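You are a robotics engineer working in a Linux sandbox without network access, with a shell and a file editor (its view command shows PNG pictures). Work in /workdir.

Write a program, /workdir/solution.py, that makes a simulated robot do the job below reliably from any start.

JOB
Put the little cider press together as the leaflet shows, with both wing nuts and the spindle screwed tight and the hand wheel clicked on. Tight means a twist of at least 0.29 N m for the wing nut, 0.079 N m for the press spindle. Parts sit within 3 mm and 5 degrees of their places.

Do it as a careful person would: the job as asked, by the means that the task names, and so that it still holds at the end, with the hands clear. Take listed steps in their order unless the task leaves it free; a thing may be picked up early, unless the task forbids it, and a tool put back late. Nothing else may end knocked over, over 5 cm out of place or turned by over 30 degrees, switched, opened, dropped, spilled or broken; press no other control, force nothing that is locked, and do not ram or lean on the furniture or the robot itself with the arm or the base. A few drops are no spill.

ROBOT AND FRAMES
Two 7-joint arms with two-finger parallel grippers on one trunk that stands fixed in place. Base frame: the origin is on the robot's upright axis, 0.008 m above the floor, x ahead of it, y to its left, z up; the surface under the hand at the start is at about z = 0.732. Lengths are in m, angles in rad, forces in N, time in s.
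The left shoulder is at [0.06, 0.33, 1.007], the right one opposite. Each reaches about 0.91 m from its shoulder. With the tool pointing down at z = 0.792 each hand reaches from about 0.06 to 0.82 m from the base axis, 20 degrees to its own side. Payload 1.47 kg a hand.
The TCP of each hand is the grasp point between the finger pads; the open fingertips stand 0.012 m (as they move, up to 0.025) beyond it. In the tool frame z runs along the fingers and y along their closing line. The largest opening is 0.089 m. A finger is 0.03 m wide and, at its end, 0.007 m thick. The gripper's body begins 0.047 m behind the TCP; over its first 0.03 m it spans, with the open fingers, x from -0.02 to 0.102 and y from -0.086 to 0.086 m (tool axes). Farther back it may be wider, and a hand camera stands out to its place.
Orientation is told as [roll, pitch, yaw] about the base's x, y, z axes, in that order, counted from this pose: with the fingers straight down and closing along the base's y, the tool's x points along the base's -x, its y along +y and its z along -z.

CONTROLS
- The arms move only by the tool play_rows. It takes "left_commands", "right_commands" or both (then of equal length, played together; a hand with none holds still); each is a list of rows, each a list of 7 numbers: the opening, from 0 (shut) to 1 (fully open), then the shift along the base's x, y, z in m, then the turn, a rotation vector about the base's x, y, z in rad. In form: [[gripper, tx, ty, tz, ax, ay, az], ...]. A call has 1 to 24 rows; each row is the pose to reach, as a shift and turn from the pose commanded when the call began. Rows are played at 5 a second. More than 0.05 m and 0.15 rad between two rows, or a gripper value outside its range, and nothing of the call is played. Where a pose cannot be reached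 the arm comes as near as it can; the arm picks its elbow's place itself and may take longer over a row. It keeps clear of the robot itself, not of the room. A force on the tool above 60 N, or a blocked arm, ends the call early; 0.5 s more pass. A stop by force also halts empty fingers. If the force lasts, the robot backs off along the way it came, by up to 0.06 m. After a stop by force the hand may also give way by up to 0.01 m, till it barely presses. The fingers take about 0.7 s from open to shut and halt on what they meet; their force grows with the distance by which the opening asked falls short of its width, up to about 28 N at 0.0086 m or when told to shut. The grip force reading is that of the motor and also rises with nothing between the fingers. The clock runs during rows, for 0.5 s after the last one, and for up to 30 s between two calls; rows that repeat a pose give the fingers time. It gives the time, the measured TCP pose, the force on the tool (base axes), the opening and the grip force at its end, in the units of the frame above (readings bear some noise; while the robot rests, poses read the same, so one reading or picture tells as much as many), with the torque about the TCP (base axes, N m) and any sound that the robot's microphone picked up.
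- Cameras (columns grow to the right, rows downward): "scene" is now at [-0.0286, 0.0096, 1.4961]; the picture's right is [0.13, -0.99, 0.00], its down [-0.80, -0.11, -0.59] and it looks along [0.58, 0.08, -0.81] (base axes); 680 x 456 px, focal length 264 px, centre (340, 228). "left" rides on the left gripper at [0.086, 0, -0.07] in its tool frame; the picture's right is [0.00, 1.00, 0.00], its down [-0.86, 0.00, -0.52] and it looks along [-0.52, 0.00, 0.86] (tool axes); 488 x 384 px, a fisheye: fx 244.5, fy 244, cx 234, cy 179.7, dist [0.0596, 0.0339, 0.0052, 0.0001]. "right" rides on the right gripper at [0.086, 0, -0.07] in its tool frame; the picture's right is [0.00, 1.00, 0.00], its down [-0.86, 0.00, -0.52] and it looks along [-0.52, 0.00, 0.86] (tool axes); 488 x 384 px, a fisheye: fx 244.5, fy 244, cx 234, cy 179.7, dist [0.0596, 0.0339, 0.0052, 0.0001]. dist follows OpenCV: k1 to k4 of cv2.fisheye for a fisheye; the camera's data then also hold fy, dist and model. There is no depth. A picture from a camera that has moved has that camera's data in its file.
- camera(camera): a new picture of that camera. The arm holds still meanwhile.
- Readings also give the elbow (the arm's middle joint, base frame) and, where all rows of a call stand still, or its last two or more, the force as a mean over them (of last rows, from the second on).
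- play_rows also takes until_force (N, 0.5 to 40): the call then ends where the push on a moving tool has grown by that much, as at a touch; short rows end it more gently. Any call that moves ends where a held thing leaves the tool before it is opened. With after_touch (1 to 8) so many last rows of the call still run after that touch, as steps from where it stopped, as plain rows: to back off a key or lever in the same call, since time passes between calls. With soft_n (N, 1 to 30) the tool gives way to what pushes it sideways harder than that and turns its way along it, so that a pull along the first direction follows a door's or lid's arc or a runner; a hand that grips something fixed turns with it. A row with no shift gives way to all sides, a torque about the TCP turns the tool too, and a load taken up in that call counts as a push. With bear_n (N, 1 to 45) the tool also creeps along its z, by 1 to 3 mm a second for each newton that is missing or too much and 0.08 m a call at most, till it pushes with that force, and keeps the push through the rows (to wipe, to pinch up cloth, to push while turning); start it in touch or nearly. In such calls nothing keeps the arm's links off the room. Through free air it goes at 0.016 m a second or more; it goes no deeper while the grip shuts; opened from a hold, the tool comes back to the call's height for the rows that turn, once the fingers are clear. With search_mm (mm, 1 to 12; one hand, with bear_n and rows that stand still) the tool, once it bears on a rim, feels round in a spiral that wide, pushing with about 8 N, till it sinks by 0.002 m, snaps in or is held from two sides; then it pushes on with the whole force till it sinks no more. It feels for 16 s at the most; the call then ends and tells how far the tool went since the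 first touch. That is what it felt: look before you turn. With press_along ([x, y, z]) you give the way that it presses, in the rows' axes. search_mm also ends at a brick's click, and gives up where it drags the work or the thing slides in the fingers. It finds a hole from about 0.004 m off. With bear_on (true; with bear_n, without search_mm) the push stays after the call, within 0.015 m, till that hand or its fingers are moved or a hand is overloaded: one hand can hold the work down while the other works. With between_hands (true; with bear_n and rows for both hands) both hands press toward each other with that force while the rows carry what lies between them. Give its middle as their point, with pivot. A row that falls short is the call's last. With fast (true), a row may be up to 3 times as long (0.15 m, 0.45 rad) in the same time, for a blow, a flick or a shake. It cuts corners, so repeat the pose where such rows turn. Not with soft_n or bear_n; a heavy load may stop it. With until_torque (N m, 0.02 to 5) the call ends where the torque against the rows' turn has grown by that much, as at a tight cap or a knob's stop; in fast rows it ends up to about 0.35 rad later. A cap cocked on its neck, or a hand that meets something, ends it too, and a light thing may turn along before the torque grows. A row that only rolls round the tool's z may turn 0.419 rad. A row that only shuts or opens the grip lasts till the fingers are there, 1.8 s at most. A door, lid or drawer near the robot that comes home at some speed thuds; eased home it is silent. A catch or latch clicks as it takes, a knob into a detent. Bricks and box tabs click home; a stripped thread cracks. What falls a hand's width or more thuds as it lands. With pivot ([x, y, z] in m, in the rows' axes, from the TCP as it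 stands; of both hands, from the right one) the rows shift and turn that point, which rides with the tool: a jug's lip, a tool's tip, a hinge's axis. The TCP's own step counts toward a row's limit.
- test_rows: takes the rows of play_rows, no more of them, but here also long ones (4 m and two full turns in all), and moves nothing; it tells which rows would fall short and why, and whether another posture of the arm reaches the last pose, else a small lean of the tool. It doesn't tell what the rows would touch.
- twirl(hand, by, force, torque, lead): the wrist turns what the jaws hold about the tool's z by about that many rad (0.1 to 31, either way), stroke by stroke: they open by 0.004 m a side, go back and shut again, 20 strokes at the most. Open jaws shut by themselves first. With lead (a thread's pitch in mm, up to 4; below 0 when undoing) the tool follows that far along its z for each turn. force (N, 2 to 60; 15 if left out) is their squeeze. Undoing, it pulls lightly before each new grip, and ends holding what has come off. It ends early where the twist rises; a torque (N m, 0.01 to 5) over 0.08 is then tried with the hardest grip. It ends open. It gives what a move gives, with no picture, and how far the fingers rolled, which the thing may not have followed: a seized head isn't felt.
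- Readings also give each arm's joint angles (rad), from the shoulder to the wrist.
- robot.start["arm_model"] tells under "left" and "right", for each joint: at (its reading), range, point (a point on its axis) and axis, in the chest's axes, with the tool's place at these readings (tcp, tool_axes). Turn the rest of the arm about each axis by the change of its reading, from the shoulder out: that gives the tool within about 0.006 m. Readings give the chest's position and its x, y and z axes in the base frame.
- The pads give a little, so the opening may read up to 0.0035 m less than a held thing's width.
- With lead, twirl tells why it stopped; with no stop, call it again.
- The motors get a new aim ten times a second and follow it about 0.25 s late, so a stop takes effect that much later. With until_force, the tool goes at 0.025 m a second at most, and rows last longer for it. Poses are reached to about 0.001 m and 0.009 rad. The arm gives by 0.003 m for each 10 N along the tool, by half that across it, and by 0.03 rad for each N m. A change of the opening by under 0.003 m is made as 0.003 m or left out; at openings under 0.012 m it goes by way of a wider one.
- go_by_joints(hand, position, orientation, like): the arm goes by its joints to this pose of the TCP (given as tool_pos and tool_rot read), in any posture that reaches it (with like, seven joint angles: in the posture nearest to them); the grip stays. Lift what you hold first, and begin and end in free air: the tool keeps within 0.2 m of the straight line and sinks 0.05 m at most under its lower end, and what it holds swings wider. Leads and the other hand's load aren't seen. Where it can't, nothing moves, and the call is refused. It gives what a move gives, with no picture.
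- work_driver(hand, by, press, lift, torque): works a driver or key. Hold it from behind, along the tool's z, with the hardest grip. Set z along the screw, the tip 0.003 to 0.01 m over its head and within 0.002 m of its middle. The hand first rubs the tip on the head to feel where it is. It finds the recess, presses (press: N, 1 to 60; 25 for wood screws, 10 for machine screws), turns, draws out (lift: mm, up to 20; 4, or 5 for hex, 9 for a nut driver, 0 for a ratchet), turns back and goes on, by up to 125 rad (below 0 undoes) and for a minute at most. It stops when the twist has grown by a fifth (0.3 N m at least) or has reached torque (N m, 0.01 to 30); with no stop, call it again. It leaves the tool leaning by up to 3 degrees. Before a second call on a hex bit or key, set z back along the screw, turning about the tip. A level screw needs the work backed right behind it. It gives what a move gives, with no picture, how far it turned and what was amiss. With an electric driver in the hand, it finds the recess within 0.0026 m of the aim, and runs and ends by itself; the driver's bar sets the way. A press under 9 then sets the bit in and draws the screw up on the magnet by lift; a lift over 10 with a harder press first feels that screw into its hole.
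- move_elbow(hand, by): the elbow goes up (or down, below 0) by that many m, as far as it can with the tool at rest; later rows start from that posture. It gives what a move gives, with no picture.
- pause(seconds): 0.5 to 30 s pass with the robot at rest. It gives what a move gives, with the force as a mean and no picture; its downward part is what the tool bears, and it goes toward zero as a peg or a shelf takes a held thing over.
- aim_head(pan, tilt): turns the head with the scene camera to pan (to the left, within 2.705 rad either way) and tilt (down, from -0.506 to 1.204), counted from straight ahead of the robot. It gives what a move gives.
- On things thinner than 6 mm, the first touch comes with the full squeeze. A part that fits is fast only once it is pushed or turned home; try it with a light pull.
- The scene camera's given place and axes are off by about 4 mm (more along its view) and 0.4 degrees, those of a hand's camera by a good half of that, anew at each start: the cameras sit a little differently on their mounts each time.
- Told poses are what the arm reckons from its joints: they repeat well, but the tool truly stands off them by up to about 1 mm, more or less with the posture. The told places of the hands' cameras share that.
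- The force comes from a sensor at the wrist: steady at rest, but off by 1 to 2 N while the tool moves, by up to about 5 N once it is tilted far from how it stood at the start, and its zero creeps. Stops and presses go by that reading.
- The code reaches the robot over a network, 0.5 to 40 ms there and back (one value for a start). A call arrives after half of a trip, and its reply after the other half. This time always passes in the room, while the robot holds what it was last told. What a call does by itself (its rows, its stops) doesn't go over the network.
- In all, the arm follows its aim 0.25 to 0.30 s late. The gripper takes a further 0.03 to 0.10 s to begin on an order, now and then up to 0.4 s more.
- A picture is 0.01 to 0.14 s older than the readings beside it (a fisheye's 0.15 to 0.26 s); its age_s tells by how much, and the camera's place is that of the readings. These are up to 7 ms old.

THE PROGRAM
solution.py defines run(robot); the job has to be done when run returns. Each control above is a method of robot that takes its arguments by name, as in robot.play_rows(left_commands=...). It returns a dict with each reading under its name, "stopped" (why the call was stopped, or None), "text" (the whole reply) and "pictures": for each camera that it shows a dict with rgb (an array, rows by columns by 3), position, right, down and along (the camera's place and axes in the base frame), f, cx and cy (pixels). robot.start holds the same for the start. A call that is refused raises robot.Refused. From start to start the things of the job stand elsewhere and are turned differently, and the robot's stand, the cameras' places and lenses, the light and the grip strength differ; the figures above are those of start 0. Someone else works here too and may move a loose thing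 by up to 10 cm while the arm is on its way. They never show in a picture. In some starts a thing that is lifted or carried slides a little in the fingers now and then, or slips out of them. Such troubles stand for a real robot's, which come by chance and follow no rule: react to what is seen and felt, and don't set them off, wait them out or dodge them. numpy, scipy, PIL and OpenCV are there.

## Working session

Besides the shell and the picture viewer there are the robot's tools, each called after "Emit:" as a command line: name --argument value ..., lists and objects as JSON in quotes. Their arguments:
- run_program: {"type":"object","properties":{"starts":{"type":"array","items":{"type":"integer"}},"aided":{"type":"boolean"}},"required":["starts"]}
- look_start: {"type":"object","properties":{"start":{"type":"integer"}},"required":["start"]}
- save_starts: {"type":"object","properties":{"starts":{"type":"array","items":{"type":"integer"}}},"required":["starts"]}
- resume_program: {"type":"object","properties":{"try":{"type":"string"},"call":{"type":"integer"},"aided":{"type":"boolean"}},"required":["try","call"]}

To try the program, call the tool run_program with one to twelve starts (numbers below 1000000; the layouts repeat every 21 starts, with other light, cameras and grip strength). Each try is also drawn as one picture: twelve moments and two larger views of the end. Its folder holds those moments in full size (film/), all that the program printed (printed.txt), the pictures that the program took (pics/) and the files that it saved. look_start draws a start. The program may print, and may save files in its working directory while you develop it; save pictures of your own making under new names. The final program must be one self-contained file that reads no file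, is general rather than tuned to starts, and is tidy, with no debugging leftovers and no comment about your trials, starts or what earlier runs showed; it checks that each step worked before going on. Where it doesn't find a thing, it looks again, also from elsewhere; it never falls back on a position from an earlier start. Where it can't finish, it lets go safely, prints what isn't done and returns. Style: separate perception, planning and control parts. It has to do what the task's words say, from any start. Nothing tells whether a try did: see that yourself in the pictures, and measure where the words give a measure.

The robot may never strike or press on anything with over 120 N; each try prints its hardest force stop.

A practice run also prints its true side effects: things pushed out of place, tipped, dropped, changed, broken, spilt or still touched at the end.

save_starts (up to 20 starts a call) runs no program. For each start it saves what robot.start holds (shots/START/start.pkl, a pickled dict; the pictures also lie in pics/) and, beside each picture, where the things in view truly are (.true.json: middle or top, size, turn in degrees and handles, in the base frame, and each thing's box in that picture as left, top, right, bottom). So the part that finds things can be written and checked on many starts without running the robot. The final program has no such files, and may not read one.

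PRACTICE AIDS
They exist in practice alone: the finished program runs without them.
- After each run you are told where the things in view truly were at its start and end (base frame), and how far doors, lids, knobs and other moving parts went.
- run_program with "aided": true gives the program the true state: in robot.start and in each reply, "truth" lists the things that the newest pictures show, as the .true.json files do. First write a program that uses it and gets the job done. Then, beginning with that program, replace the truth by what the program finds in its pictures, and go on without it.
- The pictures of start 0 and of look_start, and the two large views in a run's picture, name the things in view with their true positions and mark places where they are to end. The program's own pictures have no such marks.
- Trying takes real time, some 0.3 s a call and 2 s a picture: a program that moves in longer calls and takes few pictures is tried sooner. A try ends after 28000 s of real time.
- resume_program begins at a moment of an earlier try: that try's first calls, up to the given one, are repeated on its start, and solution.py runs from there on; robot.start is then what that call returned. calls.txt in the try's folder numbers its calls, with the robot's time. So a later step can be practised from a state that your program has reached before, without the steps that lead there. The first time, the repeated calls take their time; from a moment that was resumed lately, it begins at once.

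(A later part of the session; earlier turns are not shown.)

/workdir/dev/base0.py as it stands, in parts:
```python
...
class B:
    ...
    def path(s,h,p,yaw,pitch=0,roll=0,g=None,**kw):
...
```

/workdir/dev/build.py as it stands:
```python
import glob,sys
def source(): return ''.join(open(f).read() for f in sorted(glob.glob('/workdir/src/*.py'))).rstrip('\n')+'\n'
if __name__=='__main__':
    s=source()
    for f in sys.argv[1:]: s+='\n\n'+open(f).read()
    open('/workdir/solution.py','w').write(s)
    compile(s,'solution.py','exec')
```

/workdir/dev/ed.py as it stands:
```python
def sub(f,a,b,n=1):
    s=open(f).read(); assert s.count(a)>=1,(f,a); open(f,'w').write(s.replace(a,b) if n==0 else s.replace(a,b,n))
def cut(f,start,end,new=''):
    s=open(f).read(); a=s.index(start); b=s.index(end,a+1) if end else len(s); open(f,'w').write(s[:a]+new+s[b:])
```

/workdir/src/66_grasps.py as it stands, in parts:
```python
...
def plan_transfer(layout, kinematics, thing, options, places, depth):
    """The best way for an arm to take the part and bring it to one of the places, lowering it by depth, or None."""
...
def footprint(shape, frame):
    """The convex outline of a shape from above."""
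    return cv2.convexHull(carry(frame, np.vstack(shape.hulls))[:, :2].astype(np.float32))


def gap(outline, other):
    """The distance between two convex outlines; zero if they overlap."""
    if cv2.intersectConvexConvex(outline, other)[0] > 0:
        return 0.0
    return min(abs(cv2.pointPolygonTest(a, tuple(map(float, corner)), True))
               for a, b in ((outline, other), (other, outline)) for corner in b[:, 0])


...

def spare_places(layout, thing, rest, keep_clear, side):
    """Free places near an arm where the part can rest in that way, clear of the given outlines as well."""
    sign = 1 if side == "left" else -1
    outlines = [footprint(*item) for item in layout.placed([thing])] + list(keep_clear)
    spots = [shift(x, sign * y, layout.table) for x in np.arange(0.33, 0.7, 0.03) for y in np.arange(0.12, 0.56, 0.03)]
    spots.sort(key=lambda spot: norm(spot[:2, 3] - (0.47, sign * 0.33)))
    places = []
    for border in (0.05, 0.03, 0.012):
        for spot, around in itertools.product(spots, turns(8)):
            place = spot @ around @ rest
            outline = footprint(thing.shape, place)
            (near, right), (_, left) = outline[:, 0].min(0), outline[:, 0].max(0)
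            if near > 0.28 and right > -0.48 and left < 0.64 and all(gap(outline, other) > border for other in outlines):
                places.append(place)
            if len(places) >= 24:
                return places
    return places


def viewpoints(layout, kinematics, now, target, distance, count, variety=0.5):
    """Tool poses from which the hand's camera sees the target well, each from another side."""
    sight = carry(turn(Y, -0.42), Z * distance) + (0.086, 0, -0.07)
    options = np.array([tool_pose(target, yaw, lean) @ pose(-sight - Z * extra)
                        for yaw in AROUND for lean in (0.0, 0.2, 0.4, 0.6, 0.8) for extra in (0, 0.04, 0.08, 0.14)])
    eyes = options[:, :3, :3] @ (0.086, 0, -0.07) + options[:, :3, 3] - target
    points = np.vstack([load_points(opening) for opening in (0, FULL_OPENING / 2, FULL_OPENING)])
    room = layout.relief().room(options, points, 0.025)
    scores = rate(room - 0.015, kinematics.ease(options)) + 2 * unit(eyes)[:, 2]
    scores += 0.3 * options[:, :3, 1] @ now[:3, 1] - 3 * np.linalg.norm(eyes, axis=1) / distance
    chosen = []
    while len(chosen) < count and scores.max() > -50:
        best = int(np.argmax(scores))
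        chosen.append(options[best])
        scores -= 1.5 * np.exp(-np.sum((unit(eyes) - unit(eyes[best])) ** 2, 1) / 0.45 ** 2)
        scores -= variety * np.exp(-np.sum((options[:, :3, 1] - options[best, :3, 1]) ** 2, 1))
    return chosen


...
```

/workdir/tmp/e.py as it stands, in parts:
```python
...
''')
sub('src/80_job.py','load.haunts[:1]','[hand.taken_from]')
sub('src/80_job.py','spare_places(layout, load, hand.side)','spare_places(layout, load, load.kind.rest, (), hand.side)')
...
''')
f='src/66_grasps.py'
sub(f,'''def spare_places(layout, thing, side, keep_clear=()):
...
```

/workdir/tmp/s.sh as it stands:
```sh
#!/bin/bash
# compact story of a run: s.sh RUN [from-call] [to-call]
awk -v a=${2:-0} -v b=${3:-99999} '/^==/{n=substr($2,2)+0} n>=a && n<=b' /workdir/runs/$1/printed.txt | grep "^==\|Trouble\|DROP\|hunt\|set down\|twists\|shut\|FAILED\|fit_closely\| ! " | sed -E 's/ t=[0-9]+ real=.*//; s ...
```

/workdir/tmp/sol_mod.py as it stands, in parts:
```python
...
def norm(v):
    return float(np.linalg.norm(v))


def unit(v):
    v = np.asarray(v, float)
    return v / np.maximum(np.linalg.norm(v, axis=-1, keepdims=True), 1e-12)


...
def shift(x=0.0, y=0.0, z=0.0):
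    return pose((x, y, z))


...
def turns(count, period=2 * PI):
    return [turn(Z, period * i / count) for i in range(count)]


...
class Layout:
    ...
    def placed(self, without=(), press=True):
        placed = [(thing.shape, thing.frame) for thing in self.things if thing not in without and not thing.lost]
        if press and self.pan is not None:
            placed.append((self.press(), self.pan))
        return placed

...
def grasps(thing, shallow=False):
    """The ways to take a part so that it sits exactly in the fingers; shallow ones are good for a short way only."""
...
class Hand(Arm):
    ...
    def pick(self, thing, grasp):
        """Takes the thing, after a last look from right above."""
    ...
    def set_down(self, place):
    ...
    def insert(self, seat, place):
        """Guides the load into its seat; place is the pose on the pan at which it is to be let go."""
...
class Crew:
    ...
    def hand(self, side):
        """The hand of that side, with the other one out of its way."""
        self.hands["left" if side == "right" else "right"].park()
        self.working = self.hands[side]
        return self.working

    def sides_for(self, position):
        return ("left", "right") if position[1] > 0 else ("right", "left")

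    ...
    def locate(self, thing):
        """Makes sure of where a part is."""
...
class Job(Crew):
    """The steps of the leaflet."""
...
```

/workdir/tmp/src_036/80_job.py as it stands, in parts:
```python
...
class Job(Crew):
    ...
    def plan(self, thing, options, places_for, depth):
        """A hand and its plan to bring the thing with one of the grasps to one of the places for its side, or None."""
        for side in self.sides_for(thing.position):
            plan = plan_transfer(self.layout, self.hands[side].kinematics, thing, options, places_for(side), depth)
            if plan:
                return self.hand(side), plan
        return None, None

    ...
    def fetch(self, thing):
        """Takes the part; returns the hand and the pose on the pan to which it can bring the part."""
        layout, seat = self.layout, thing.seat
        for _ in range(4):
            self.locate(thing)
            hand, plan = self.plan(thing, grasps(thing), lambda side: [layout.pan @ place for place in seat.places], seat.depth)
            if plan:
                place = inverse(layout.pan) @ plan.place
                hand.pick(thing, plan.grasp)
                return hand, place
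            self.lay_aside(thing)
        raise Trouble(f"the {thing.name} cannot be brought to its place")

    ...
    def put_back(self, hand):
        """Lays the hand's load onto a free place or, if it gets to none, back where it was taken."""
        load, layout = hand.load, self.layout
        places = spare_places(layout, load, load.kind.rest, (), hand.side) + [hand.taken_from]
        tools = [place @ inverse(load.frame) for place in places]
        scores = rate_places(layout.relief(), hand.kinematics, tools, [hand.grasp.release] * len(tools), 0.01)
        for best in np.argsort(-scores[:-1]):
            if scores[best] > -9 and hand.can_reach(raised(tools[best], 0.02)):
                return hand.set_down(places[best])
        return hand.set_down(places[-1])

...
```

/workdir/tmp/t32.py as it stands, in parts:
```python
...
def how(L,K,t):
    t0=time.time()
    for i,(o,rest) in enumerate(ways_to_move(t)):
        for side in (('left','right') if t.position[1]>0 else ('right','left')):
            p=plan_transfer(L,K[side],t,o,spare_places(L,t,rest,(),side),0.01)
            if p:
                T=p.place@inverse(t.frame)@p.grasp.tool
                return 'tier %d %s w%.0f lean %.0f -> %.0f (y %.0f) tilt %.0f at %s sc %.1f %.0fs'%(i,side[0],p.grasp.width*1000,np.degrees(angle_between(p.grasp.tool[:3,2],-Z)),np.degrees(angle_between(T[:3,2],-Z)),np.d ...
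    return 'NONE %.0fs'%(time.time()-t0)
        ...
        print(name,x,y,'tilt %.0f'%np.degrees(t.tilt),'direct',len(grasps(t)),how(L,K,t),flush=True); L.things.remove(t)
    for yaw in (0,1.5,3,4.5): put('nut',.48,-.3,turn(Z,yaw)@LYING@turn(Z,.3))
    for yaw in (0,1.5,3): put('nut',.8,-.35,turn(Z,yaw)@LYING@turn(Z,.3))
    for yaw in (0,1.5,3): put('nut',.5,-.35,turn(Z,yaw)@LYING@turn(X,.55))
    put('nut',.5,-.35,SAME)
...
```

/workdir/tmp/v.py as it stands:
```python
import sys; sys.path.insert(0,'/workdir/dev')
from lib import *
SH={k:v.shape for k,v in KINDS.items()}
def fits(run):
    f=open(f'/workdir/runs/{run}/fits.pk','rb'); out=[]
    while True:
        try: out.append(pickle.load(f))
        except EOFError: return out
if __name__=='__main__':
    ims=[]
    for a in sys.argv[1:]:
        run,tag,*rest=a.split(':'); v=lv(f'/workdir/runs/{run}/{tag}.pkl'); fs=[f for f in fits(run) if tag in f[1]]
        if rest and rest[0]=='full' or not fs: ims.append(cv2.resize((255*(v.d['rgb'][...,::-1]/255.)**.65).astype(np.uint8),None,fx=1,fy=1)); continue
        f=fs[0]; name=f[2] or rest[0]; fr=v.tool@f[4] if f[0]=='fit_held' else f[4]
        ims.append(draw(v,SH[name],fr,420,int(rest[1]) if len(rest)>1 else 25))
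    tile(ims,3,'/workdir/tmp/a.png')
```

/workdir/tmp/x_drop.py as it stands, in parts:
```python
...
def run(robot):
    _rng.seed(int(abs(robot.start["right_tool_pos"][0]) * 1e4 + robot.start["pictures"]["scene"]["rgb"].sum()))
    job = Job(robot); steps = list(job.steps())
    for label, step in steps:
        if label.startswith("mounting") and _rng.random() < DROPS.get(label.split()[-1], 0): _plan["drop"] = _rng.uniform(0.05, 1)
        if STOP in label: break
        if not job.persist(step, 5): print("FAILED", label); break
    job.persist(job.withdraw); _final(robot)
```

```bash
cd /workdir && python3 - <<'E'
import sys; sys.path.insert(0,'dev')
from ed import *
f='src/66_grasps.py'
cut(f,'def spare_places','def viewpoints','''def spare_places(layout, thing, rest, keep_clear, shoulder):
    """Free places near an arm where the part can rest in that way, clear of the given outlines as well.

    A lying part's top must not point at the shoulder, for the wrist could not turn so as to take it up again.
    """
    sign = np.sign(shoulder[1])
    outlines = [footprint(*item) for item in layout.placed([thing])] + list(keep_clear)
    spots = [shift(x, sign * y, layout.table) for x in np.arange(0.33, 0.7, 0.03) for y in np.arange(0.12, 0.56, 0.03)]
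    spots.sort(key=lambda spot: norm(spot[:2, 3] - (0.47, sign * 0.33)))
    places = []
    for border, spot, around in itertools.product((0.05, 0.03, 0.012), spots, turns(8)):
        place = spot @ around @ rest
        outline = footprint(thing.shape, place)
        (near, right), (_, left) = outline[:, 0].min(0), outline[:, 0].max(0)
        if (near > 0.28 and right > -0.48 and left < 0.64 and place[:2, 2] @ unit(shoulder[:2] - spot[:2, 3]) < 0.8
                and all(gap(outline, other) > border for other in outlines)):
            places.append(place)
        if len(places) >= 24:
            break
    return places


''')
f='src/80_job.py'
sub(f,'''places for its side, or None."""
        for side in self.sides_for(thing.position):
            plan = plan_transfer(self.layout, self.hands[side].kinematics, thing, options, places_for(side), depth)
''','''places for its shoulder, or None."""
        for side in self.sides_for(thing.position):
            kinematics = self.hands[side].kinematics
            plan = plan_transfer(self.layout, kinematics, thing, options, places_for(kinematics.shoulder), depth)
''')
sub(f,'lambda side: [layout.pan','lambda _: [layout.pan')
sub(f,'load.kind.rest, (), hand.side)','load.kind.rest, (), hand.kinematics.shoulder)')
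sub('tmp/t32.py','(),side),0.01)','(),K[side].shoulder),0.01)')
sub('tmp/t32.py',"'nut',.5,-.35","'nut',.48,-.3",0)
E
python3 tmp/t32.py | head -11; cat src/60_kinematics.py | sed -n 30,91p
```

```text
nut 0.48 -0.3 tilt 90 direct 0 tier 2 r w44 lean 0 -> 68 (y -0) tilt 22 at [ 0.48 -0.3 ] sc 4.8 1s
nut 0.48 -0.3 tilt 90 direct 0 tier 2 r w44 lean 0 -> 68 (y -0) tilt 22 at [ 0.48 -0.3 ] sc 4.7 1s
nut 0.48 -0.3 tilt 90 direct 0 tier 8 r w44 lean 0 -> 0 (y -0) tilt 90 at [ 0.51 -0.3 ] sc 5.0 6s
nut 0.48 -0.3 tilt 90 direct 0 tier 2 r w44 lean 0 -> 68 (y -0) tilt 22 at [ 0.45 -0.33] sc 4.7 1s
nut 0.8 -0.35 tilt 90 direct 0 tier 7 r w14 lean 17 -> 74 (y 25) tilt 32 at [ 0.42 -0.33] sc 4.5 4s
nut 0.8 -0.35 tilt 90 direct 0 tier 10 r w38 lean 26 -> 26 (y 0) tilt 90 at [ 0.48 -0.3 ] sc 5.3 6s
nut 0.8 -0.35 tilt 90 direct 0 tier 8 r w44 lean 0 -> 0 (y -0) tilt 90 at [ 0.51 -0.3 ] sc 4.3 5s
nut 0.48 -0.3 tilt 122 direct 48 tier 8 r w46 lean 17 -> 14 (y -0) tilt 90 at [ 0.48 -0.3 ] sc 5.3 5s
nut 0.48 -0.3 tilt 122 direct 48 tier 8 r w46 lean 17 -> 14 (y -0) tilt 90 at [ 0.48 -0.3 ] sc 5.4 6s
nut 0.48 -0.3 tilt 122 direct 48 tier 3 l w46 lean 52 -> 38 (y -0) tilt 32 at [0.36 0.33] sc 4.0 2s
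nut 0.48 -0.3 tilt 0 direct 96 tier 0 r w46 lean 26 -> 26 (y 0) tilt 0 at [ 0.48 -0.3 ] sc 5.7 0s

    def postures(self, goals):
        """Joint angles for a list of tool poses, and the ease of each.

        That is by about how many rad the arm stays clear of a joint's limit, a stretch and the other arm's column.
        """
        goals = np.asarray(goals)
        wrists = goals[:, :3, 3] - 0.24 * goals[:, :3, 2] - self.shoulder
        angles = np.tile([0.0, 0.1, 0.0, 1.7, 0.0, 1.2, 0.0], (len(goals), 1))
        angles[:, 0] = np.arctan2(wrists[:, 1], wrists[:, 0]) * np.sign(self.axes[0, 2])
        frames, _, axes = self._forward(angles)
        angles[:, 6] = np.arctan2(np.sum(np.cross(frames[:, :3, 0], goals[:, :3, 0]) * axes[:, 6], 1),
                                  np.sum(frames[:, :3, 0] * goals[:, :3, 0], 1))
        joints = [0, 1, 3, 4, 5, 6]
        for _ in range(16):
            frames, points, axes = self._forward(angles)
            turns = Rotation.from_matrix(goals[:, :3, :3] @ frames[:, :3, :3].transpose(0, 2, 1)).as_rotvec()
            errors = np.hstack([goals[:, :3, 3] - frames[:, :3, 3], 0.3 * turns])
            if np.abs(errors).max() < 1e-4:
                break
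            effects = np.concatenate([np.cross(axes, frames[:, None, :3, 3] - points), 0.3 * axes], 2)[:, joints]
            step = np.linalg.solve(effects @ effects.transpose(0, 2, 1) + 1e-4 * np.eye(6),
                                   effects @ errors[..., None])[..., 0]
            angles[:, joints] += step * np.minimum(1, 0.5 / np.maximum(np.abs(step).max(1, keepdims=True), 1e-9))
            angles[:, 3] = np.maximum(angles[:, 3], 0.45)
        angles[:, 6] = wrap(angles[:, 6])
        apart = np.linalg.norm(points[:, 4:, :2] - self.shoulder[:2] * (1, -1), axis=2).min(1)
        ease = np.min([(angles - self.limits[:, 0]).min(1) - 0.15, (self.limits[:, 1] - angles).min(1) - 0.15,
                       angles[:, 3] - 0.58, angles[:, 5] - 0.22, 2.1 - np.abs(angles[:, 4]), 10 * (apart - 0.172)], axis=0)
        return angles, np.where(np.abs(errors).max(1) < 1e-3, ease, -1.0)

    def ease(self, goals):
        """The ease at each tool pose; there is none close to where the arm has fallen short before."""
        if not len(goals):
            return np.zeros(0)
        ease = self.postures(goals)[1]
        for dead_end in self.dead_ends:
            ease[np.abs((goals - dead_end) / (0.2, 0.2, 0.2, 0.03)).max((1, 2)) < 1] = -1.0
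        return ease

    def follows(self, path, roll):
        """Tells whether the arm, its last joint now at roll, can run through the poses within its limits."""
        angles, ease = self.postures(path)
        rolls = np.unwrap(angles[:, 6])
        rolls += 2 * PI * round((roll - rolls[0]) / (2 * PI))
        easy = ease > np.clip(ease[0] - 0.02, -0.14, 0)
        begins = np.argmax(easy)
        return bool(begins < 10 and easy[begins:].all() and abs(rolls[-1]) < PI
                    and np.abs(np.diff(angles[begins:, :6], axis=0)).max(initial=0) < 0.8)

    def within_reach(self, path):
        """The poses, each drawn level toward or away from the shoulder as far as the arm needs it."""
        path = np.array(path)
        wrists = (path[:, :3, 3] - 0.24 * path[:, :3, 2] - self.shoulder) * (1, 1, 0)
        inward = unit(wrists) * np.sign(0.45 - np.linalg.norm(wrists, axis=1, keepdims=True))
        hard = np.arange(len(path))
        for step in (0.005, 0.01, 0.015, 0.02, 0.03, 0.04, 0.06):
            hard = hard[self.ease(path[hard]) <= 0]
            path[hard, :3, 3] += inward[hard] * step
        return list(path)

Traceback (most recent call last):
  File "/workdir/tmp/t32.py", line 21, in <module>
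    for yaw in (0,1.5): put('beam',.5,-.3,turn(Z,yaw)@turn(X,PI/2))
                        ~~~^^^^^^^^^^^^^^^^^^^^^^^^^^^^^^^^^^^^^^^^
  File "/workdir/tmp/t32.py", line 16, in put
    print(name,x,y,'tilt %.0f'%np.degrees(t.tilt),'direct',len(grasps(t)),how(L,K,t),flush=True); L.things.remove(t)
    ~~~~~^^^^^^^^^^^^^^^^^^^^^^^^^^^^^^^^^^^^^^^^^^^^^^^^^^^^^^^^^^^^^^^^^^^^^^^^^^^^^^^^^^^^^^^
BrokenPipeError: [Errno 32] Broken pipe
Exception ignored on flushing sys.stdout:
BrokenPipeError: [Errno 32] Broken pipe
```

```bash
cd /workdir && sed -i 's/job.persist(step, 5)/job.persist(step, 7)/' tmp/x_drop.py && cat > tmp/x.py <<'E'
SKIP=(); DROPS=dict(stave=.22,plate=.3,hoop=.2,ram=.2); STOP='zzz'
_fetch=Job.fetch
def _f(self,thing):
    if thing.name=='nut' and not hasattr(thing,'forced'):
        thing.forced=True; self.locate(thing)
        hand,plan=self.plan(thing,grasps(thing),functools.partial(spare_places,self.layout,thing,thing.kind.rest,()),0.01)
        if plan: hand.pick(thing,plan.grasp); hand.set_down(plan.place)
    return _fetch(self,thing)
Job.fetch=_f
E
python3 dev/build.py dev/dbg.py tmp/x_drop.py tmp/x.py
```

```text
(no output)
```

Emit:
run_program --starts '[65,70,55,57,56,58,59,61]' --aided true

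```text
start 65: the program ran to its end; ended at 3056 s after 1529 calls; force stops 0; side effects: none; picture: runs/037_start65/film.png
truly, at the start (base frame, m): press pan middle [0.628, 0.007, 0.848], turned -83.0 degrees; oak stave middle [0.672, 0.403, 0.802], turned -85.0 degrees; oak stave middle [0.727, 0.407, 0.802], turned -85.0 degrees; oak stave middle [0.675, 0.361, 0.802], turned -85.0 degrees; oak stave middle [0.731, 0.365, 0.802], turned -85.0 degrees; oak stave middle [0.679, 0.319, 0.802], turned -85.0 degrees; oak stave middle [0.734, 0.324, 0.802], turned -85.0 degrees; oak stave middle [0.682, 0.277, 0.802], turned -85.0 degrees; oak stave middle [0.738, 0.282, 0.802], turned -85.0 degrees; oak stave middle [0.685, 0.235, 0.802], turned -85.0 degrees; oak stave middle [0.741, 0.24, 0.802], turned -85.0 degrees; oak stave middle [0.689, 0.193, 0.802], turned -85.0 degrees; oak stave middle [0.745, 0.198, 0.802], turned -85.0 degrees; drain plate middle [0.456, 0.429, 0.752], turned 179.0 degrees; basket hoop middle [0.502, 0.236, 0.752], turned 83.0 degrees; press ram middle [0.674, -0.19, 0.801], turned -177.0 degrees
truly, at the end (base frame, m): press pan middle [0.491, 0.021, 0.848], turned -77.0 degrees; oak stave middle [0.504, 0.089, 0.822], turned -92.0 degrees; oak stave middle [0.557, -0.011, 0.822], turned -32.0 degrees; oak stave middle [0.47, 0.082, 0.822], turned -61.0 degrees; oak stave middle [0.467, -0.032, 0.822], turned 58.0 degrees; oak stave middle [0.499, -0.043, 0.822], turned -92.0 degrees; oak stave middle [0.435, 0.026, 0.822], turned -2.0 degrees; oak stave middle [0.533, -0.035, 0.822], turned -62.0 degrees; oak stave middle [0.56, 0.054, 0.822], turned -152.0 degrees; oak stave middle [0.445, 0.058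, 0.822], turned 148.0 degrees; oak stave middle [0.443, -0.008, 0.822], turned -152.0 degrees; oak stave middle [0.536, 0.079, 0.822], turned -122.0 degrees; oak stave middle [0.567, 0.022, 0.822], turned 178.0 degrees; drain plate middle [0.502, 0.023, 0.782], turned 108.0 degrees; basket hoop middle [0.501, 0.023, 0.864], turned -129.0 degrees; press ram middle [0.501, 0.023, 0.837], turned -74.0 degrees
33 real=3499
   #1521 lower 3N left -1.4 dxy [0.3 0.3] F [-0.1  0.1  0.1]
   #1525 r ! heard: snap
FINAL [(10, 65.8, 180), (0, 66.2, 180), (9, 67.1, 180), (2, 64.8, 180)] 12 plate [ 0.5 -0.3 40. ] 0 hoop [  0.3  -1.3 122. ] 0 ram [ 0.3 -1.3 95. ] 0
............................................................................................................................................................................................................................................................................................................................................................................................................................................................................................................................................................................................................................................................................................................................................................................................................................................................................................................................................................................................................................................................................................................................................................................................................................................................................................................................................................................................................................................................................................................................................................................................................................................................................................................................................................................................................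..............................................................................................................................................................................................................................................................................................................................................................................................................................................................................................................................

start 70: the program ran to its end; ended at 2899 s after 1472 calls; force stops 0; side effects: none; picture: runs/037_start70/film.png
truly, at the start (base frame, m): press pan middle [0.601, 0.14, 0.848], turned -87.0 degrees; oak stave middle [0.68, 0.531, 0.802], turned -96.0 degrees; oak stave middle [0.735, 0.525, 0.802], turned -96.0 degrees; oak stave middle [0.675, 0.489, 0.802], turned -96.0 degrees; oak stave middle [0.731, 0.483, 0.802], turned -96.0 degrees; oak stave middle [0.67, 0.448, 0.802], turned -96.0 degrees; oak stave middle [0.726, 0.442, 0.802], turned -96.0 degrees; oak stave middle [0.666, 0.406, 0.802], turned -96.0 degrees; oak stave middle [0.721, 0.4, 0.802], turned -96.0 degrees; oak stave middle [0.661, 0.364, 0.802], turned -96.0 degrees; oak stave middle [0.717, 0.358, 0.802], turned -96.0 degrees; oak stave middle [0.656, 0.323, 0.802], turned -96.0 degrees; oak stave middle [0.712, 0.316, 0.802], turned -96.0 degrees; drain plate middle [0.522, 0.624, 0.752], turned -9.0 degrees; basket hoop middle [0.497, 0.401, 0.752], turned -55.0 degrees; press ram middle [0.634, -0.059, 0.801], turned -92.0 degrees
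truly, at the end (base frame, m): press pan middle [0.432, 0.072, 0.848], turned -90.0 degrees; oak stave middle [0.49, 0.119, 0.822], turned -135.0 degrees; oak stave middle [0.507, 0.056, 0.822], turned -15.0 degrees; oak stave middle [0.397, 0.119, 0.822], turned 136.0 degrees; oak stave middle [0.379, 0.055, 0.822], turned -165.0 degrees; oak stave middle [0.461, 0.009, 0.822], turned 105.0 degrees; oak stave middle [0.507, 0.09, 0.822], turned 15.0 degrees; oak stave middle [0.427, 0.009, 0.822], turned -105.0 degrees; oak stave middle [0.38, 0.089, 0.822], turned -15.0 degrees; oak stave middle [0.46, 0.137, 0.822], turned -105.0 degrees; oak stave middle [0.49, 0.026, 0.822], turned 135.0 degrees; oak stave middle [0.426, 0.137, 0.822], turned -75.0 degrees; oak stave middle [0.397, 0.026, 0.822], turned -135.0 degrees; basket hoop middle [0.444, 0.072, 0.864], turned 82.0 degrees; press ram middle [0.443, 0.073, 0.837], turned -2.0 degrees; press crossbar middle [0.443, 0.072, 0.931], turned -90.0 degrees
 #1463 lower 3N left -0.9 dxy [0.7 0.3] F [ 0.6 -0.6  1.1]
Trouble: the wheel does not click on.
FAILED clicking the wheel on
FINAL [(4, 66.1, 180), (1, 65.4, 180)] 12 hoop [  0.    0.5 122. ] 0 ram [-1.  -0.5 95. ] 0 crossbar [  0.   -0.5 189. ] 0
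..........................................................................................................................................................................................................................................................................................................................................................................................................................................................................................................................................................................................................................................................................................................................................................................................................................................................................................................................................................................................................................................................................................................................................................................................................................................................................................................................................................................................................................................................................................................................................................................................................................................................................................................................................................................................................................................................................................................................................................................................................................................................................................................................................................................................................................................................................................................................................

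start 55: the program ran to its end; ended at 2729 s after 1438 calls; force stops 0; side effects: none; picture: runs/037_start55/film.png
truly, at the start (base frame, m): press pan middle [0.615, 0.051, 0.852], turned 107.0 degrees; oak stave middle [0.647, 0.486, 0.806], turned -73.0 degrees; oak stave middle [0.7, 0.501, 0.806], turned -73.0 degrees; oak stave middle [0.659, 0.445, 0.806], turned -73.0 degrees; oak stave middle [0.712, 0.461, 0.806], turned -73.0 degrees; oak stave middle [0.671, 0.405, 0.806], turned -73.0 degrees; oak stave middle [0.724, 0.421, 0.806], turned -73.0 degrees; oak stave middle [0.683, 0.365, 0.806], turned -73.0 degrees; oak stave middle [0.736, 0.381, 0.806], turned -73.0 degrees; oak stave middle [0.694, 0.325, 0.806], turned -73.0 degrees; oak stave middle [0.748, 0.34, 0.806], turned -73.0 degrees; oak stave middle [0.706, 0.284, 0.806], turned -73.0 degrees; oak stave middle [0.76, 0.3, 0.806], turned -73.0 degrees; drain plate middle [0.392, 0.418, 0.756], turned -145.0 degrees; basket hoop middle [0.556, 0.278, 0.757], turned -79.0 degrees; press ram middle [0.717, -0.149, 0.805], turned -76.0 degrees
truly, at the end (base frame, m): press pan middle [0.492, 0.027, 0.852], turned 85.0 degrees; oak stave middle [0.47, 0.093, 0.826], turned -80.0 degrees; oak stave middle [0.43, -0.014, 0.826], turned -140.0 degrees; oak stave middle [0.503, 0.09, 0.826], turned -110.0 degrees; oak stave middle [0.523, -0.022, 0.826], turned 130.0 degrees; oak stave middle [0.458, -0.034, 0.826], turned -111.0 degrees; oak stave middle [0.419, 0.05, 0.826], turned -20.0 degrees; oak stave middle [0.492, -0.037, 0.826], turned 100.0 degrees; oak stave middle [0.546, 0.039, 0.826], turned -170.0 degrees; oak stave middle [0.438, 0.078, 0.826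], turned 130.0 degrees; oak stave middle [0.416, 0.016, 0.826], turned -170.0 degrees; oak stave middle [0.532, 0.07, 0.826], turned -140.0 degrees; oak stave middle [0.543, 0.006, 0.826], turned -20.0 degrees; drain plate middle [0.482, 0.029, 0.786], turned -60.0 degrees; basket hoop middle [0.481, 0.028, 0.869], turned 81.0 degrees; press ram middle [0.48, 0.028, 0.841], turned -173.0 degrees
.4 0.2 0. ]
== #1431 clicking the wheel on t=2713 real=3603
   #1433 lower 3N left -1.3 dxy [-0.1  0.4] F [-0.8  0.1  0.2]
   #1435 r ! heard: snap
FINAL [(9, 66.4, 180)] 12 plate [ 1.1 -1.4 40. ] 0 hoop [  0.   -0.5 123. ] 0 ram [-0.   0.5 95. ] 0
.......................................................................................................................................................................................................................................................................................................................................................................................................................................................................................................................................................................................................................................................................................................................................................................................................................................................................................................................................................................................................................................................................................................................................................................................................................................................................................................................................................................................................................................................................................................................................................................................................................................................................................................................................................................................................................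...................................................................................................................................................................................................................................................................................................................................................................................................................................................................................................................

start 57: the program ran to its end; ended at 644 s after 303 calls; force stops 0; side effects: none; picture: runs/037_start57/film.png
truly, at the start (base frame, m): press pan middle [0.593, -0.01, 0.845], turned -92.0 degrees; oak stave middle [0.689, 0.394, 0.799], turned -88.0 degrees; oak stave middle [0.745, 0.396, 0.799], turned -88.0 degrees; oak stave middle [0.691, 0.352, 0.799], turned -88.0 degrees; oak stave middle [0.747, 0.354, 0.799], turned -88.0 degrees; oak stave middle [0.693, 0.31, 0.799], turned -88.0 degrees; oak stave middle [0.748, 0.312, 0.799], turned -88.0 degrees; oak stave middle [0.694, 0.268, 0.799], turned -88.0 degrees; oak stave middle [0.75, 0.27, 0.799], turned -88.0 degrees; oak stave middle [0.696, 0.226, 0.799], turned -88.0 degrees; oak stave middle [0.752, 0.228, 0.799], turned -88.0 degrees; oak stave middle [0.697, 0.184, 0.799], turned -88.0 degrees; oak stave middle [0.753, 0.186, 0.799], turned -88.0 degrees; drain plate middle [0.471, 0.425, 0.749], turned 73.0 degrees; basket hoop middle [0.546, 0.224, 0.749], turned -92.0 degrees; press ram middle [0.659, -0.215, 0.798], turned -96.0 degrees
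truly, at the end (base frame, m): press pan middle [0.491, -0.018, 0.845], turned -92.0 degrees; oak stave middle [0.562, 0.19, 0.744], turned 61.0 degrees; oak stave middle [0.755, 0.408, 0.799], turned -78.0 degrees; oak stave middle [0.488, 0.046, 0.819], turned -77.0 degrees; oak stave middle [0.764, 0.366, 0.799], turned -78.0 degrees; oak stave middle [0.717, 0.314, 0.799], turned -78.0 degrees; oak stave middle [0.772, 0.325, 0.799], turned -79.0 degrees; oak stave middle [0.725, 0.272, 0.799], turned -78.0 degrees; oak stave middle [0.781, 0.284, 0.799], turned -78.0 degrees; oak stave middle [0.735, 0.231, 0.799], turned -78.0 degrees; oak stave middle [0.79, 0.243, 0.799], turned -78.0 degrees; oak stave middle [0.743, 0.19, 0.799], turned -78.0 degrees; oak stave middle [0.798, 0.202, 0.799], turned -78.0 degrees; drain plate middle [0.503, -0.019, 0.779], turned -154.0 degrees; basket hoop middle [0.48, 0.36, 0.749], turned -48.0 degrees; press ram middle [0.659, -0.215, 0.798], turned -96.0 degrees
[479.3 360.9 738.8] d [ 0.1 -0.3  0.8] [-0. -0.  0.]
== #301 mounting the stave t=633 real=649
Trouble: the stave cannot be taken.
FAILED mounting the stave
FINAL [] 1 plate [ 0.6  0.5 40. ] 0 hoop [-377.4  -35.7   10. ] 0 ram [191.  163.3  59. ] 0
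..........................................................................................................................................................................................................................................................................................................................................................................................................................................................................................................................................................................................................................................................................................................................................................................................................................................................................................................................................................................................................................................................................................................................................................................................................................................................................................................................................................................................................................................................................................................................................................................................................................................................................................................................................................................................................................................................................................................................................................................................................................................................................................................................................................................................................................................................................................................................................

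start 56: the program ran to its end; ended at 466 s after 206 calls; force stops 0; side effects: none; picture: runs/037_start56/film.png
truly, at the start (base frame, m): press pan middle [0.64, 0.038, 0.839], turned -83.0 degrees; oak stave middle [0.634, 0.447, 0.793], turned -68.0 degrees; oak stave middle [0.685, 0.468, 0.793], turned -68.0 degrees; oak stave middle [0.649, 0.408, 0.793], turned -68.0 degrees; oak stave middle [0.701, 0.429, 0.793], turned -68.0 degrees; oak stave middle [0.665, 0.369, 0.793], turned -68.0 degrees; oak stave middle [0.717, 0.39, 0.793], turned -68.0 degrees; oak stave middle [0.681, 0.33, 0.793], turned -68.0 degrees; oak stave middle [0.733, 0.351, 0.793], turned -68.0 degrees; oak stave middle [0.696, 0.291, 0.793], turned -68.0 degrees; oak stave middle [0.748, 0.312, 0.793], turned -68.0 degrees; oak stave middle [0.712, 0.252, 0.793], turned -68.0 degrees; oak stave middle [0.764, 0.273, 0.793], turned -68.0 degrees; drain plate middle [0.361, 0.414, 0.743], turned 94.0 degrees; basket hoop middle [0.493, 0.27, 0.744], turned 105.0 degrees; press ram middle [0.781, -0.159, 0.792], turned -4.0 degrees
truly, at the end (base frame, m): press pan middle [0.494, 0.015, 0.839], turned -84.0 degrees; oak stave middle [0.634, 0.447, 0.793], turned -68.0 degrees; oak stave middle [0.685, 0.468, 0.793], turned -68.0 degrees; oak stave middle [0.649, 0.408, 0.793], turned -68.0 degrees; oak stave middle [0.701, 0.429, 0.793], turned -68.0 degrees; oak stave middle [0.665, 0.369, 0.793], turned -68.0 degrees; oak stave middle [0.717, 0.39, 0.793], turned -68.0 degrees; oak stave middle [0.681, 0.33, 0.793], turned -68.0 degrees; oak stave middle [0.733, 0.351, 0.793], turned -68.0 degrees; oak stave middle [0.696, 0.291, 0.793], turned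 -68.0 degrees; oak stave middle [0.748, 0.312, 0.793], turned -68.0 degrees; oak stave middle [0.712, 0.252, 0.793], turned -68.0 degrees; oak stave middle [0.764, 0.273, 0.793], turned -68.0 degrees; drain plate middle [0.323, 0.142, 0.743], turned 43.0 degrees; basket hoop middle [0.493, 0.27, 0.744], turned 105.0 degrees; press ram middle [0.781, -0.159, 0.792], turned -4.0 degrees
  756.3] d [ 2.4 -1.   5. ] [ 1.2  4.5 -0. ]
== #204 mounting the plate t=456 real=482
Trouble: the plate cannot be taken.
FAILED mounting the plate
FINAL [] 0 plate [-144.2 -168.3   10. ] 180 hoop [-253.7   14.2   11. ] 0 ram [203.  255.7  59. ] 0
..................................................................................................................................................................................................................................................................................................................................................................................................................................................................................................................................................................................................................................................................................................................................................................................................................................................................................................................................................................................................................................................................................................................................................................................................................................................................................................................................................................................................................................................................................................................................................................................................................................................................................................................................................................................................................................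........................................................................................................................................................................................................................................................................................................................................................................................................................................................................................................

start 58: the program ran to its end; ended at 3447 s after 1694 calls; force stops 0; side effects: press nut on the floor; picture: runs/037_start58/film.png
truly, at the start (base frame, m): press pan middle [0.568, 0.155, 0.848], turned -88.0 degrees; oak stave middle [0.663, 0.545, 0.802], turned -81.0 degrees; oak stave middle [0.718, 0.553, 0.802], turned -81.0 degrees; oak stave middle [0.669, 0.503, 0.802], turned -81.0 degrees; oak stave middle [0.725, 0.512, 0.802], turned -81.0 degrees; oak stave middle [0.676, 0.462, 0.802], turned -81.0 degrees; oak stave middle [0.731, 0.471, 0.802], turned -81.0 degrees; oak stave middle [0.683, 0.42, 0.802], turned -81.0 degrees; oak stave middle [0.738, 0.429, 0.802], turned -81.0 degrees; oak stave middle [0.689, 0.379, 0.802], turned -81.0 degrees; oak stave middle [0.745, 0.388, 0.802], turned -81.0 degrees; oak stave middle [0.696, 0.337, 0.802], turned -81.0 degrees; oak stave middle [0.751, 0.346, 0.802], turned -81.0 degrees; drain plate middle [0.539, 0.604, 0.752], turned -154.0 degrees; basket hoop middle [0.471, 0.426, 0.752], turned 101.0 degrees; press ram middle [0.625, -0.041, 0.801], turned -88.0 degrees
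truly, at the end (base frame, m): press pan middle [0.438, 0.082, 0.848], turned -88.0 degrees; oak stave middle [0.495, 0.13, 0.822], turned -133.0 degrees; oak stave middle [0.514, 0.068, 0.822], turned -13.0 degrees; oak stave middle [0.468, 0.019, 0.822], turned 107.0 degrees; oak stave middle [0.512, 0.101, 0.822], turned -163.0 degrees; oak stave middle [0.465, 0.146, 0.822], turned -103.0 degrees; oak stave middle [0.497, 0.038, 0.822], turned -43.0 degrees; oak stave middle [0.431, 0.146, 0.822], turned -74.0 degrees; oak stave middle [0.403, 0.035, 0.822], turned -134.0 degrees; oak stave middle [0.433, 0.018, 0.822], turned -103.0 degrees; oak stave middle [0.385, 0.098, 0.822], turned 167.0 degrees; oak stave middle [0.401, 0.128, 0.822], turned 137.0 degrees; oak stave middle [0.386, 0.064, 0.822], turned -163.0 degrees; basket hoop middle [0.449, 0.082, 0.864], turned 130.0 degrees; press ram middle [0.449, 0.083, 0.837], turned 1.0 degrees; press crossbar middle [0.448, 0.082, 0.931], turned 92.0 degrees
3.] t0 0.00 [691. 511. 783.] t0 0.00 [854. 613. 750.] t122
Trouble: the nut is not to be found.
FAILED mounting the nut
   #1692 elbow l 0.03
FINAL [(0, 66.0, 180)] 12 hoop [  0.4  -0.5 122. ] 0 ram [-0.6 -0.5 95. ] 0 crossbar [  0.3  -1.5 189. ] 0
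..........................................................................................................................................................................................................................................................................................................................................................................................................................................................................................................................................................................................................................................................................................................................................................................................................................................................................................................................................................................................................................................................................................................................................................................................................................................................................................................................................................................................................................................................................................................................................................................................................................................................................................................................................................................................................................................................................................................................................................................................................................................................................................................................................................................................................................................................................................................................................

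start 59: the program ran to its end; ended at 2633 s after 1261 calls; force stops 0; side effects: none; picture: runs/037_start59/film.png
truly, at the start (base frame, m): press pan middle [0.626, 0.012, 0.853], turned -90.0 degrees; oak stave middle [0.709, 0.439, 0.807], turned -93.0 degrees; oak stave middle [0.765, 0.435, 0.807], turned -93.0 degrees; oak stave middle [0.707, 0.397, 0.807], turned -93.0 degrees; oak stave middle [0.763, 0.393, 0.807], turned -93.0 degrees; oak stave middle [0.704, 0.355, 0.807], turned -93.0 degrees; oak stave middle [0.76, 0.351, 0.807], turned -93.0 degrees; oak stave middle [0.702, 0.313, 0.807], turned -93.0 degrees; oak stave middle [0.758, 0.31, 0.807], turned -93.0 degrees; oak stave middle [0.699, 0.271, 0.807], turned -93.0 degrees; oak stave middle [0.755, 0.268, 0.807], turned -93.0 degrees; oak stave middle [0.697, 0.229, 0.807], turned -93.0 degrees; oak stave middle [0.753, 0.226, 0.807], turned -93.0 degrees; drain plate middle [0.508, 0.428, 0.757], turned 150.0 degrees; basket hoop middle [0.532, 0.246, 0.758], turned -93.0 degrees; press ram middle [0.616, -0.191, 0.806], turned 95.0 degrees
truly, at the end (base frame, m): press pan middle [0.505, 0.028, 0.853], turned -95.0 degrees; oak stave middle [0.568, 0.068, 0.827], turned -140.0 degrees; oak stave middle [0.579, 0.004, 0.827], turned 159.0 degrees; oak stave middle [0.475, 0.077, 0.827], turned 129.0 degrees; oak stave middle [0.452, 0.016, 0.827], turned -171.0 degrees; oak stave middle [0.494, -0.035, 0.827], turned -110.0 degrees; oak stave middle [0.455, 0.05, 0.827], turned -20.0 degrees; oak stave middle [0.506, 0.091, 0.827], turned -81.0 degrees; oak stave middle [0.466, -0.015, 0.827], turned -141.0 degrees; oak stave middle [0.54, 0.088,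 0.827], turned -110.0 degrees; oak stave middle [0.559, -0.024, 0.827], turned -51.0 degrees; oak stave middle [0.528, -0.038, 0.827], turned 99.0 degrees; oak stave middle [0.582, 0.038, 0.827], turned 10.0 degrees; basket hoop middle [0.517, 0.027, 0.87], turned 67.0 degrees; press ram middle [0.517, 0.027, 0.842], turned 178.0 degrees; press crossbar middle [0.517, 0.026, 0.936], turned -96.0 degrees
 0. ]
== #1252 clicking the wheel on t=2613 real=3043
   #1254 lower 3N left -0.5 dxy [ 0.3 -0.2] F [-0.8 -2.   1.2]
   #1257 r ! heard: snap
FINAL [(7, 65.0, 180)] 12 hoop [ -0.    0.5 123. ] 0 ram [-0.   0.5 95. ] 0 crossbar [  0.9   0.6 189. ] 0
...............................................................................................................................................................................................................................................................................................................................................................................................................................................................................................................................................................................................................................................................................................................................................................................................................................................................................................................................................................................................................................................................................................................................................................................................................................................................................................................................................................................................................................................................................................................................................................................................................................................................................................................................................................................................................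...........................................................................................................................................................................................................................................................................................................................................................................................................................................................................................................................

start 61: the program ran to its end; ended at 1298 s after 622 calls; force stops 0; side effects: none; picture: runs/037_start61/film.png
truly, at the start (base frame, m): press pan middle [0.611, 0.021, 0.845], turned -90.0 degrees; oak stave middle [0.713, 0.437, 0.799], turned -95.0 degrees; oak stave middle [0.768, 0.432, 0.799], turned -95.0 degrees; oak stave middle [0.709, 0.396, 0.799], turned -95.0 degrees; oak stave middle [0.764, 0.39, 0.799], turned -95.0 degrees; oak stave middle [0.705, 0.354, 0.799], turned -95.0 degrees; oak stave middle [0.76, 0.349, 0.799], turned -95.0 degrees; oak stave middle [0.701, 0.312, 0.799], turned -95.0 degrees; oak stave middle [0.756, 0.307, 0.799], turned -95.0 degrees; oak stave middle [0.697, 0.27, 0.799], turned -95.0 degrees; oak stave middle [0.753, 0.265, 0.799], turned -95.0 degrees; oak stave middle [0.693, 0.228, 0.799], turned -95.0 degrees; oak stave middle [0.749, 0.223, 0.799], turned -95.0 degrees; drain plate middle [0.463, 0.441, 0.749], turned -169.0 degrees; basket hoop middle [0.478, 0.25, 0.75], turned -86.0 degrees; press ram middle [0.604, -0.195, 0.798], turned -94.0 degrees
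truly, at the end (base frame, m): press pan middle [0.495, 0.014, 0.845], turned -89.0 degrees; oak stave middle [0.553, 0.062, 0.819], turned -134.0 degrees; oak stave middle [0.768, 0.432, 0.799], turned -95.0 degrees; oak stave middle [0.46, 0.06, 0.819], turned 136.0 degrees; oak stave middle [0.764, 0.39, 0.799], turned -95.0 degrees; oak stave middle [0.526, -0.049, 0.819], turned 106.0 degrees; oak stave middle [0.76, 0.348, 0.799], turned -95.0 degrees; oak stave middle [0.491, -0.049, 0.819], turned -104.0 degrees; oak stave middle [0.522, 0.103, 0.82], turned -33.0 degrees; oak stave middle [0.488, 0.078, 0.819], turned -74.0 degrees; oak stave middle [0.462, -0.033, 0.819], turned -134.0 degrees; oak stave middle [0.523, 0.078, 0.819], turned -104.0 degrees; oak stave middle [0.555, -0.031, 0.819], turned -44.0 degrees; drain plate middle [0.507, 0.014, 0.779], turned 102.0 degrees; basket hoop middle [0.478, 0.25, 0.75], turned -86.0 degrees; press ram middle [0.604, -0.195, 0.798], turned -94.0 degrees
4] [-1.7 -1.5 -0.2]
== #620 mounting the stave t=1284 real=1225
Trouble: the stave cannot be taken.
FAILED mounting the stave
FINAL [(0, 66.1, 180), (11, 65.1, 180)] 8 plate [ 0.2  0.5 40. ] 0 hoop [-236.3  -24.4   11. ] 0 ram [210.9  93.8  59. ] 0
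..........................................................................................................................................................................................................................................................................................................................................................................................................................................................................................................................................................................................................................................................................................................................................................................................................................................................................................................................................................................................................................................................................................................................................................................................................................................................................................................................................................................................................................................................................................................................................................................................................................................................................................................................................................................................................................................................................................................................................................................................................................................................................................................................................................................................................................................................................................................................................
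```

```bash
cd /workdir && grep -n "^STAVE\|def stave" -A1 src/30_models.py | head; sed -n '/^def stave_shape/,/^def [a-r]/p' src/30_models.py; bash tmp/s.sh 037_start57 60 | cut -c1-520 | head -12;  bash tmp/s.sh 037_start61 500 | cut -c1-620 | head -5
```

```text
119:STAVE_THICKNESS, STAVE_WIDTH, STAVE_LENGTH = 0.010, 0.026, 0.100
120-HOOP_RADIUS, HOOP_INSIDE, HOOP_HEIGHT = 0.0765, 0.062, 0.020
--
132:STAVE = Shape(3 * MM).prism(rectangle(STAVE_THICKNESS, STAVE_WIDTH), 0, STAVE_LENGTH)
133-FULL_RACK = functools.reduce(lambda shape, pocket: shape.join(STAVE, pocket), POCKETS, Shape().join(RACK))

== #65 mounting the plate; close v0067l sup 0.75 [470 425.8 739.4]; #78 shut 16.0 tilt 14
== #112 mounting the stave; #117 shut 9.9 tilt 12
== #133 mounting the stave; #140 shut 9.9 tilt 6; #143 l ! heard: thud; DROP 0.39 at [619.2 249.7 968 ];Trouble: the stave has slipped out of the fingers.
== #143 mounting the stave; hunt v0146l 0.81 [645 234 742] t94 0.56 [643 242 747] t110 0.26 [630 333 740] t89; hunt v0152l 0.82 [645 233 741] t90; close v0152l sup 0.75 [628.6 281.2 744.6]; close v0161l sup 0.87 [545.7 224.6 738.5]; #172 shut 15.2 tilt 0; #180 set down at [480 360 738.4]; #188 l ! stopped in row 1 (left hand): the held thing left the tool; ; #188 shut 30.8 tilt 0; #197 set down at [570 240 744.2]; close v0200l sup 0.40 [600.9 253.3 734.4];Trouble: the stave cannot be taken.
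== #219 mounting the stave;Trouble: the stave cannot be taken.
== #239 mounting the stave;Trouble: the stave cannot be taken.
== #259 mounting the stave;Trouble: the stave cannot be taken.
== #279 mounting the stave;Trouble: the stave cannot be taken.
== #301 mounting the stave;Trouble: the stave cannot be taken.;FAILED mounting the stave

== #528 mounting the stave; close v0530l sup 0.64 [522.2 103.7 770.6];Trouble: the stave cannot be taken.
== #558 mounting the stave;Trouble: the stave cannot be taken.
== #578 mounting the stave;Trouble: the stave cannot be taken.
== #598 mounting the stave;Trouble: the stave cannot be taken.
```

```bash
cd /workdir && bash tmp/s.sh 037_start61 400 527 | cut -c1-900 | tail -4; python3 tmp/v.py 037_start57:v0152l 037_start57:v0146l:full 037_start57:v0200l:full 037_start57:v0200l 037_start61:v0530l:full 037_start56:v0150l:full 2>&1 | tail -1; ls runs/037_start56/v01[3-9]* | tr '\n' ' '; bash tmp/s.sh 037_start56 60 | cut -c1-520 | head -4
```

```text
== #436 mounting the stave; #441 shut 10.1 tilt 11
== #457 mounting the stave; #462 shut 10.1 tilt 6
== #480 mounting the stave; #486 shut 10.1 tilt 6; #489 l ! heard: thud; DROP 0.78 at [491.6 72.3 969 ];Trouble: the stave has slipped out of the fingers.
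== #489 mounting the stave; hunt v0492l 0.60 [524 104 814] t1 0.39 [321 -53 742] t103 0.38 [331 -115 761] t53; hunt v0498l 0.58 [522 105 820] t4; close v0498l sup 0.68 [523.2 103.7 770.8];Trouble: the fingers met something on their way to the stave.
FileNotFoundError: [Errno 2] No such file or directory: '/workdir/runs/037_start56/v0150l.pkl'
runs/037_start56/v0131r.pkl runs/037_start56/v0133r.pkl runs/037_start56/v0135r.pkl runs/037_start56/v0138l.pkl runs/037_start56/v0140l.pkl runs/037_start56/v0142l.pkl runs/037_start56/v0147r.pkl runs/037_start56/v0149r.pkl runs/037_start56/v0151r.pkl runs/037_start56/v0155r.pkl runs/037_start56/v0158l.pkl runs/037_start56/v0160l.pkl runs/037_start56/v0162l.pkl runs/037_start56/v0167r.pkl runs/037_start56/v0169r.pkl runs/037_start56/v0171r.pkl runs/037_start56/v0175r.pkl runs/037_start56/v0178l.pkl runs/037_start56/v0182l.pkl runs/037_start56/v0184l.pkl runs/037_start56/v0189r.pkl runs/037_start56/v0191r.pkl runs/037_start56/v0193r.pkl runs/037_start56/v0197r.pkl 
== #67 mounting the plate; close v0069l sup 0.73 [361.3 413.9 734.4]; #80 shut 16.0 tilt 14; DROP 0.77 at [464.2 107.1 985 ];Trouble: the plate has slipped out of the fingers.
== #84 mounting the plate; hunt v0089l 0.53 [328 139 766] t139 0.42 [335 117 750] t139 0.37 [293 114 741] t88; hunt v0095l 0.87 [325 142 738] t162; close v0095l sup 0.68 [321.7 143 751.3];Trouble: the plate cannot be taken.
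== #126 mounting the plate;Trouble: the plate cannot be taken.
```

```bash
cd /workdir && python3 tmp/v.py 037_start57:v0152l 037_start57:v0146l:full 037_start57:v0200l:full 037_start57:v0200l 037_start61:v0530l:full 037_start56:v0095l 2>&1 | tail -1
```

```text
(no output)
```

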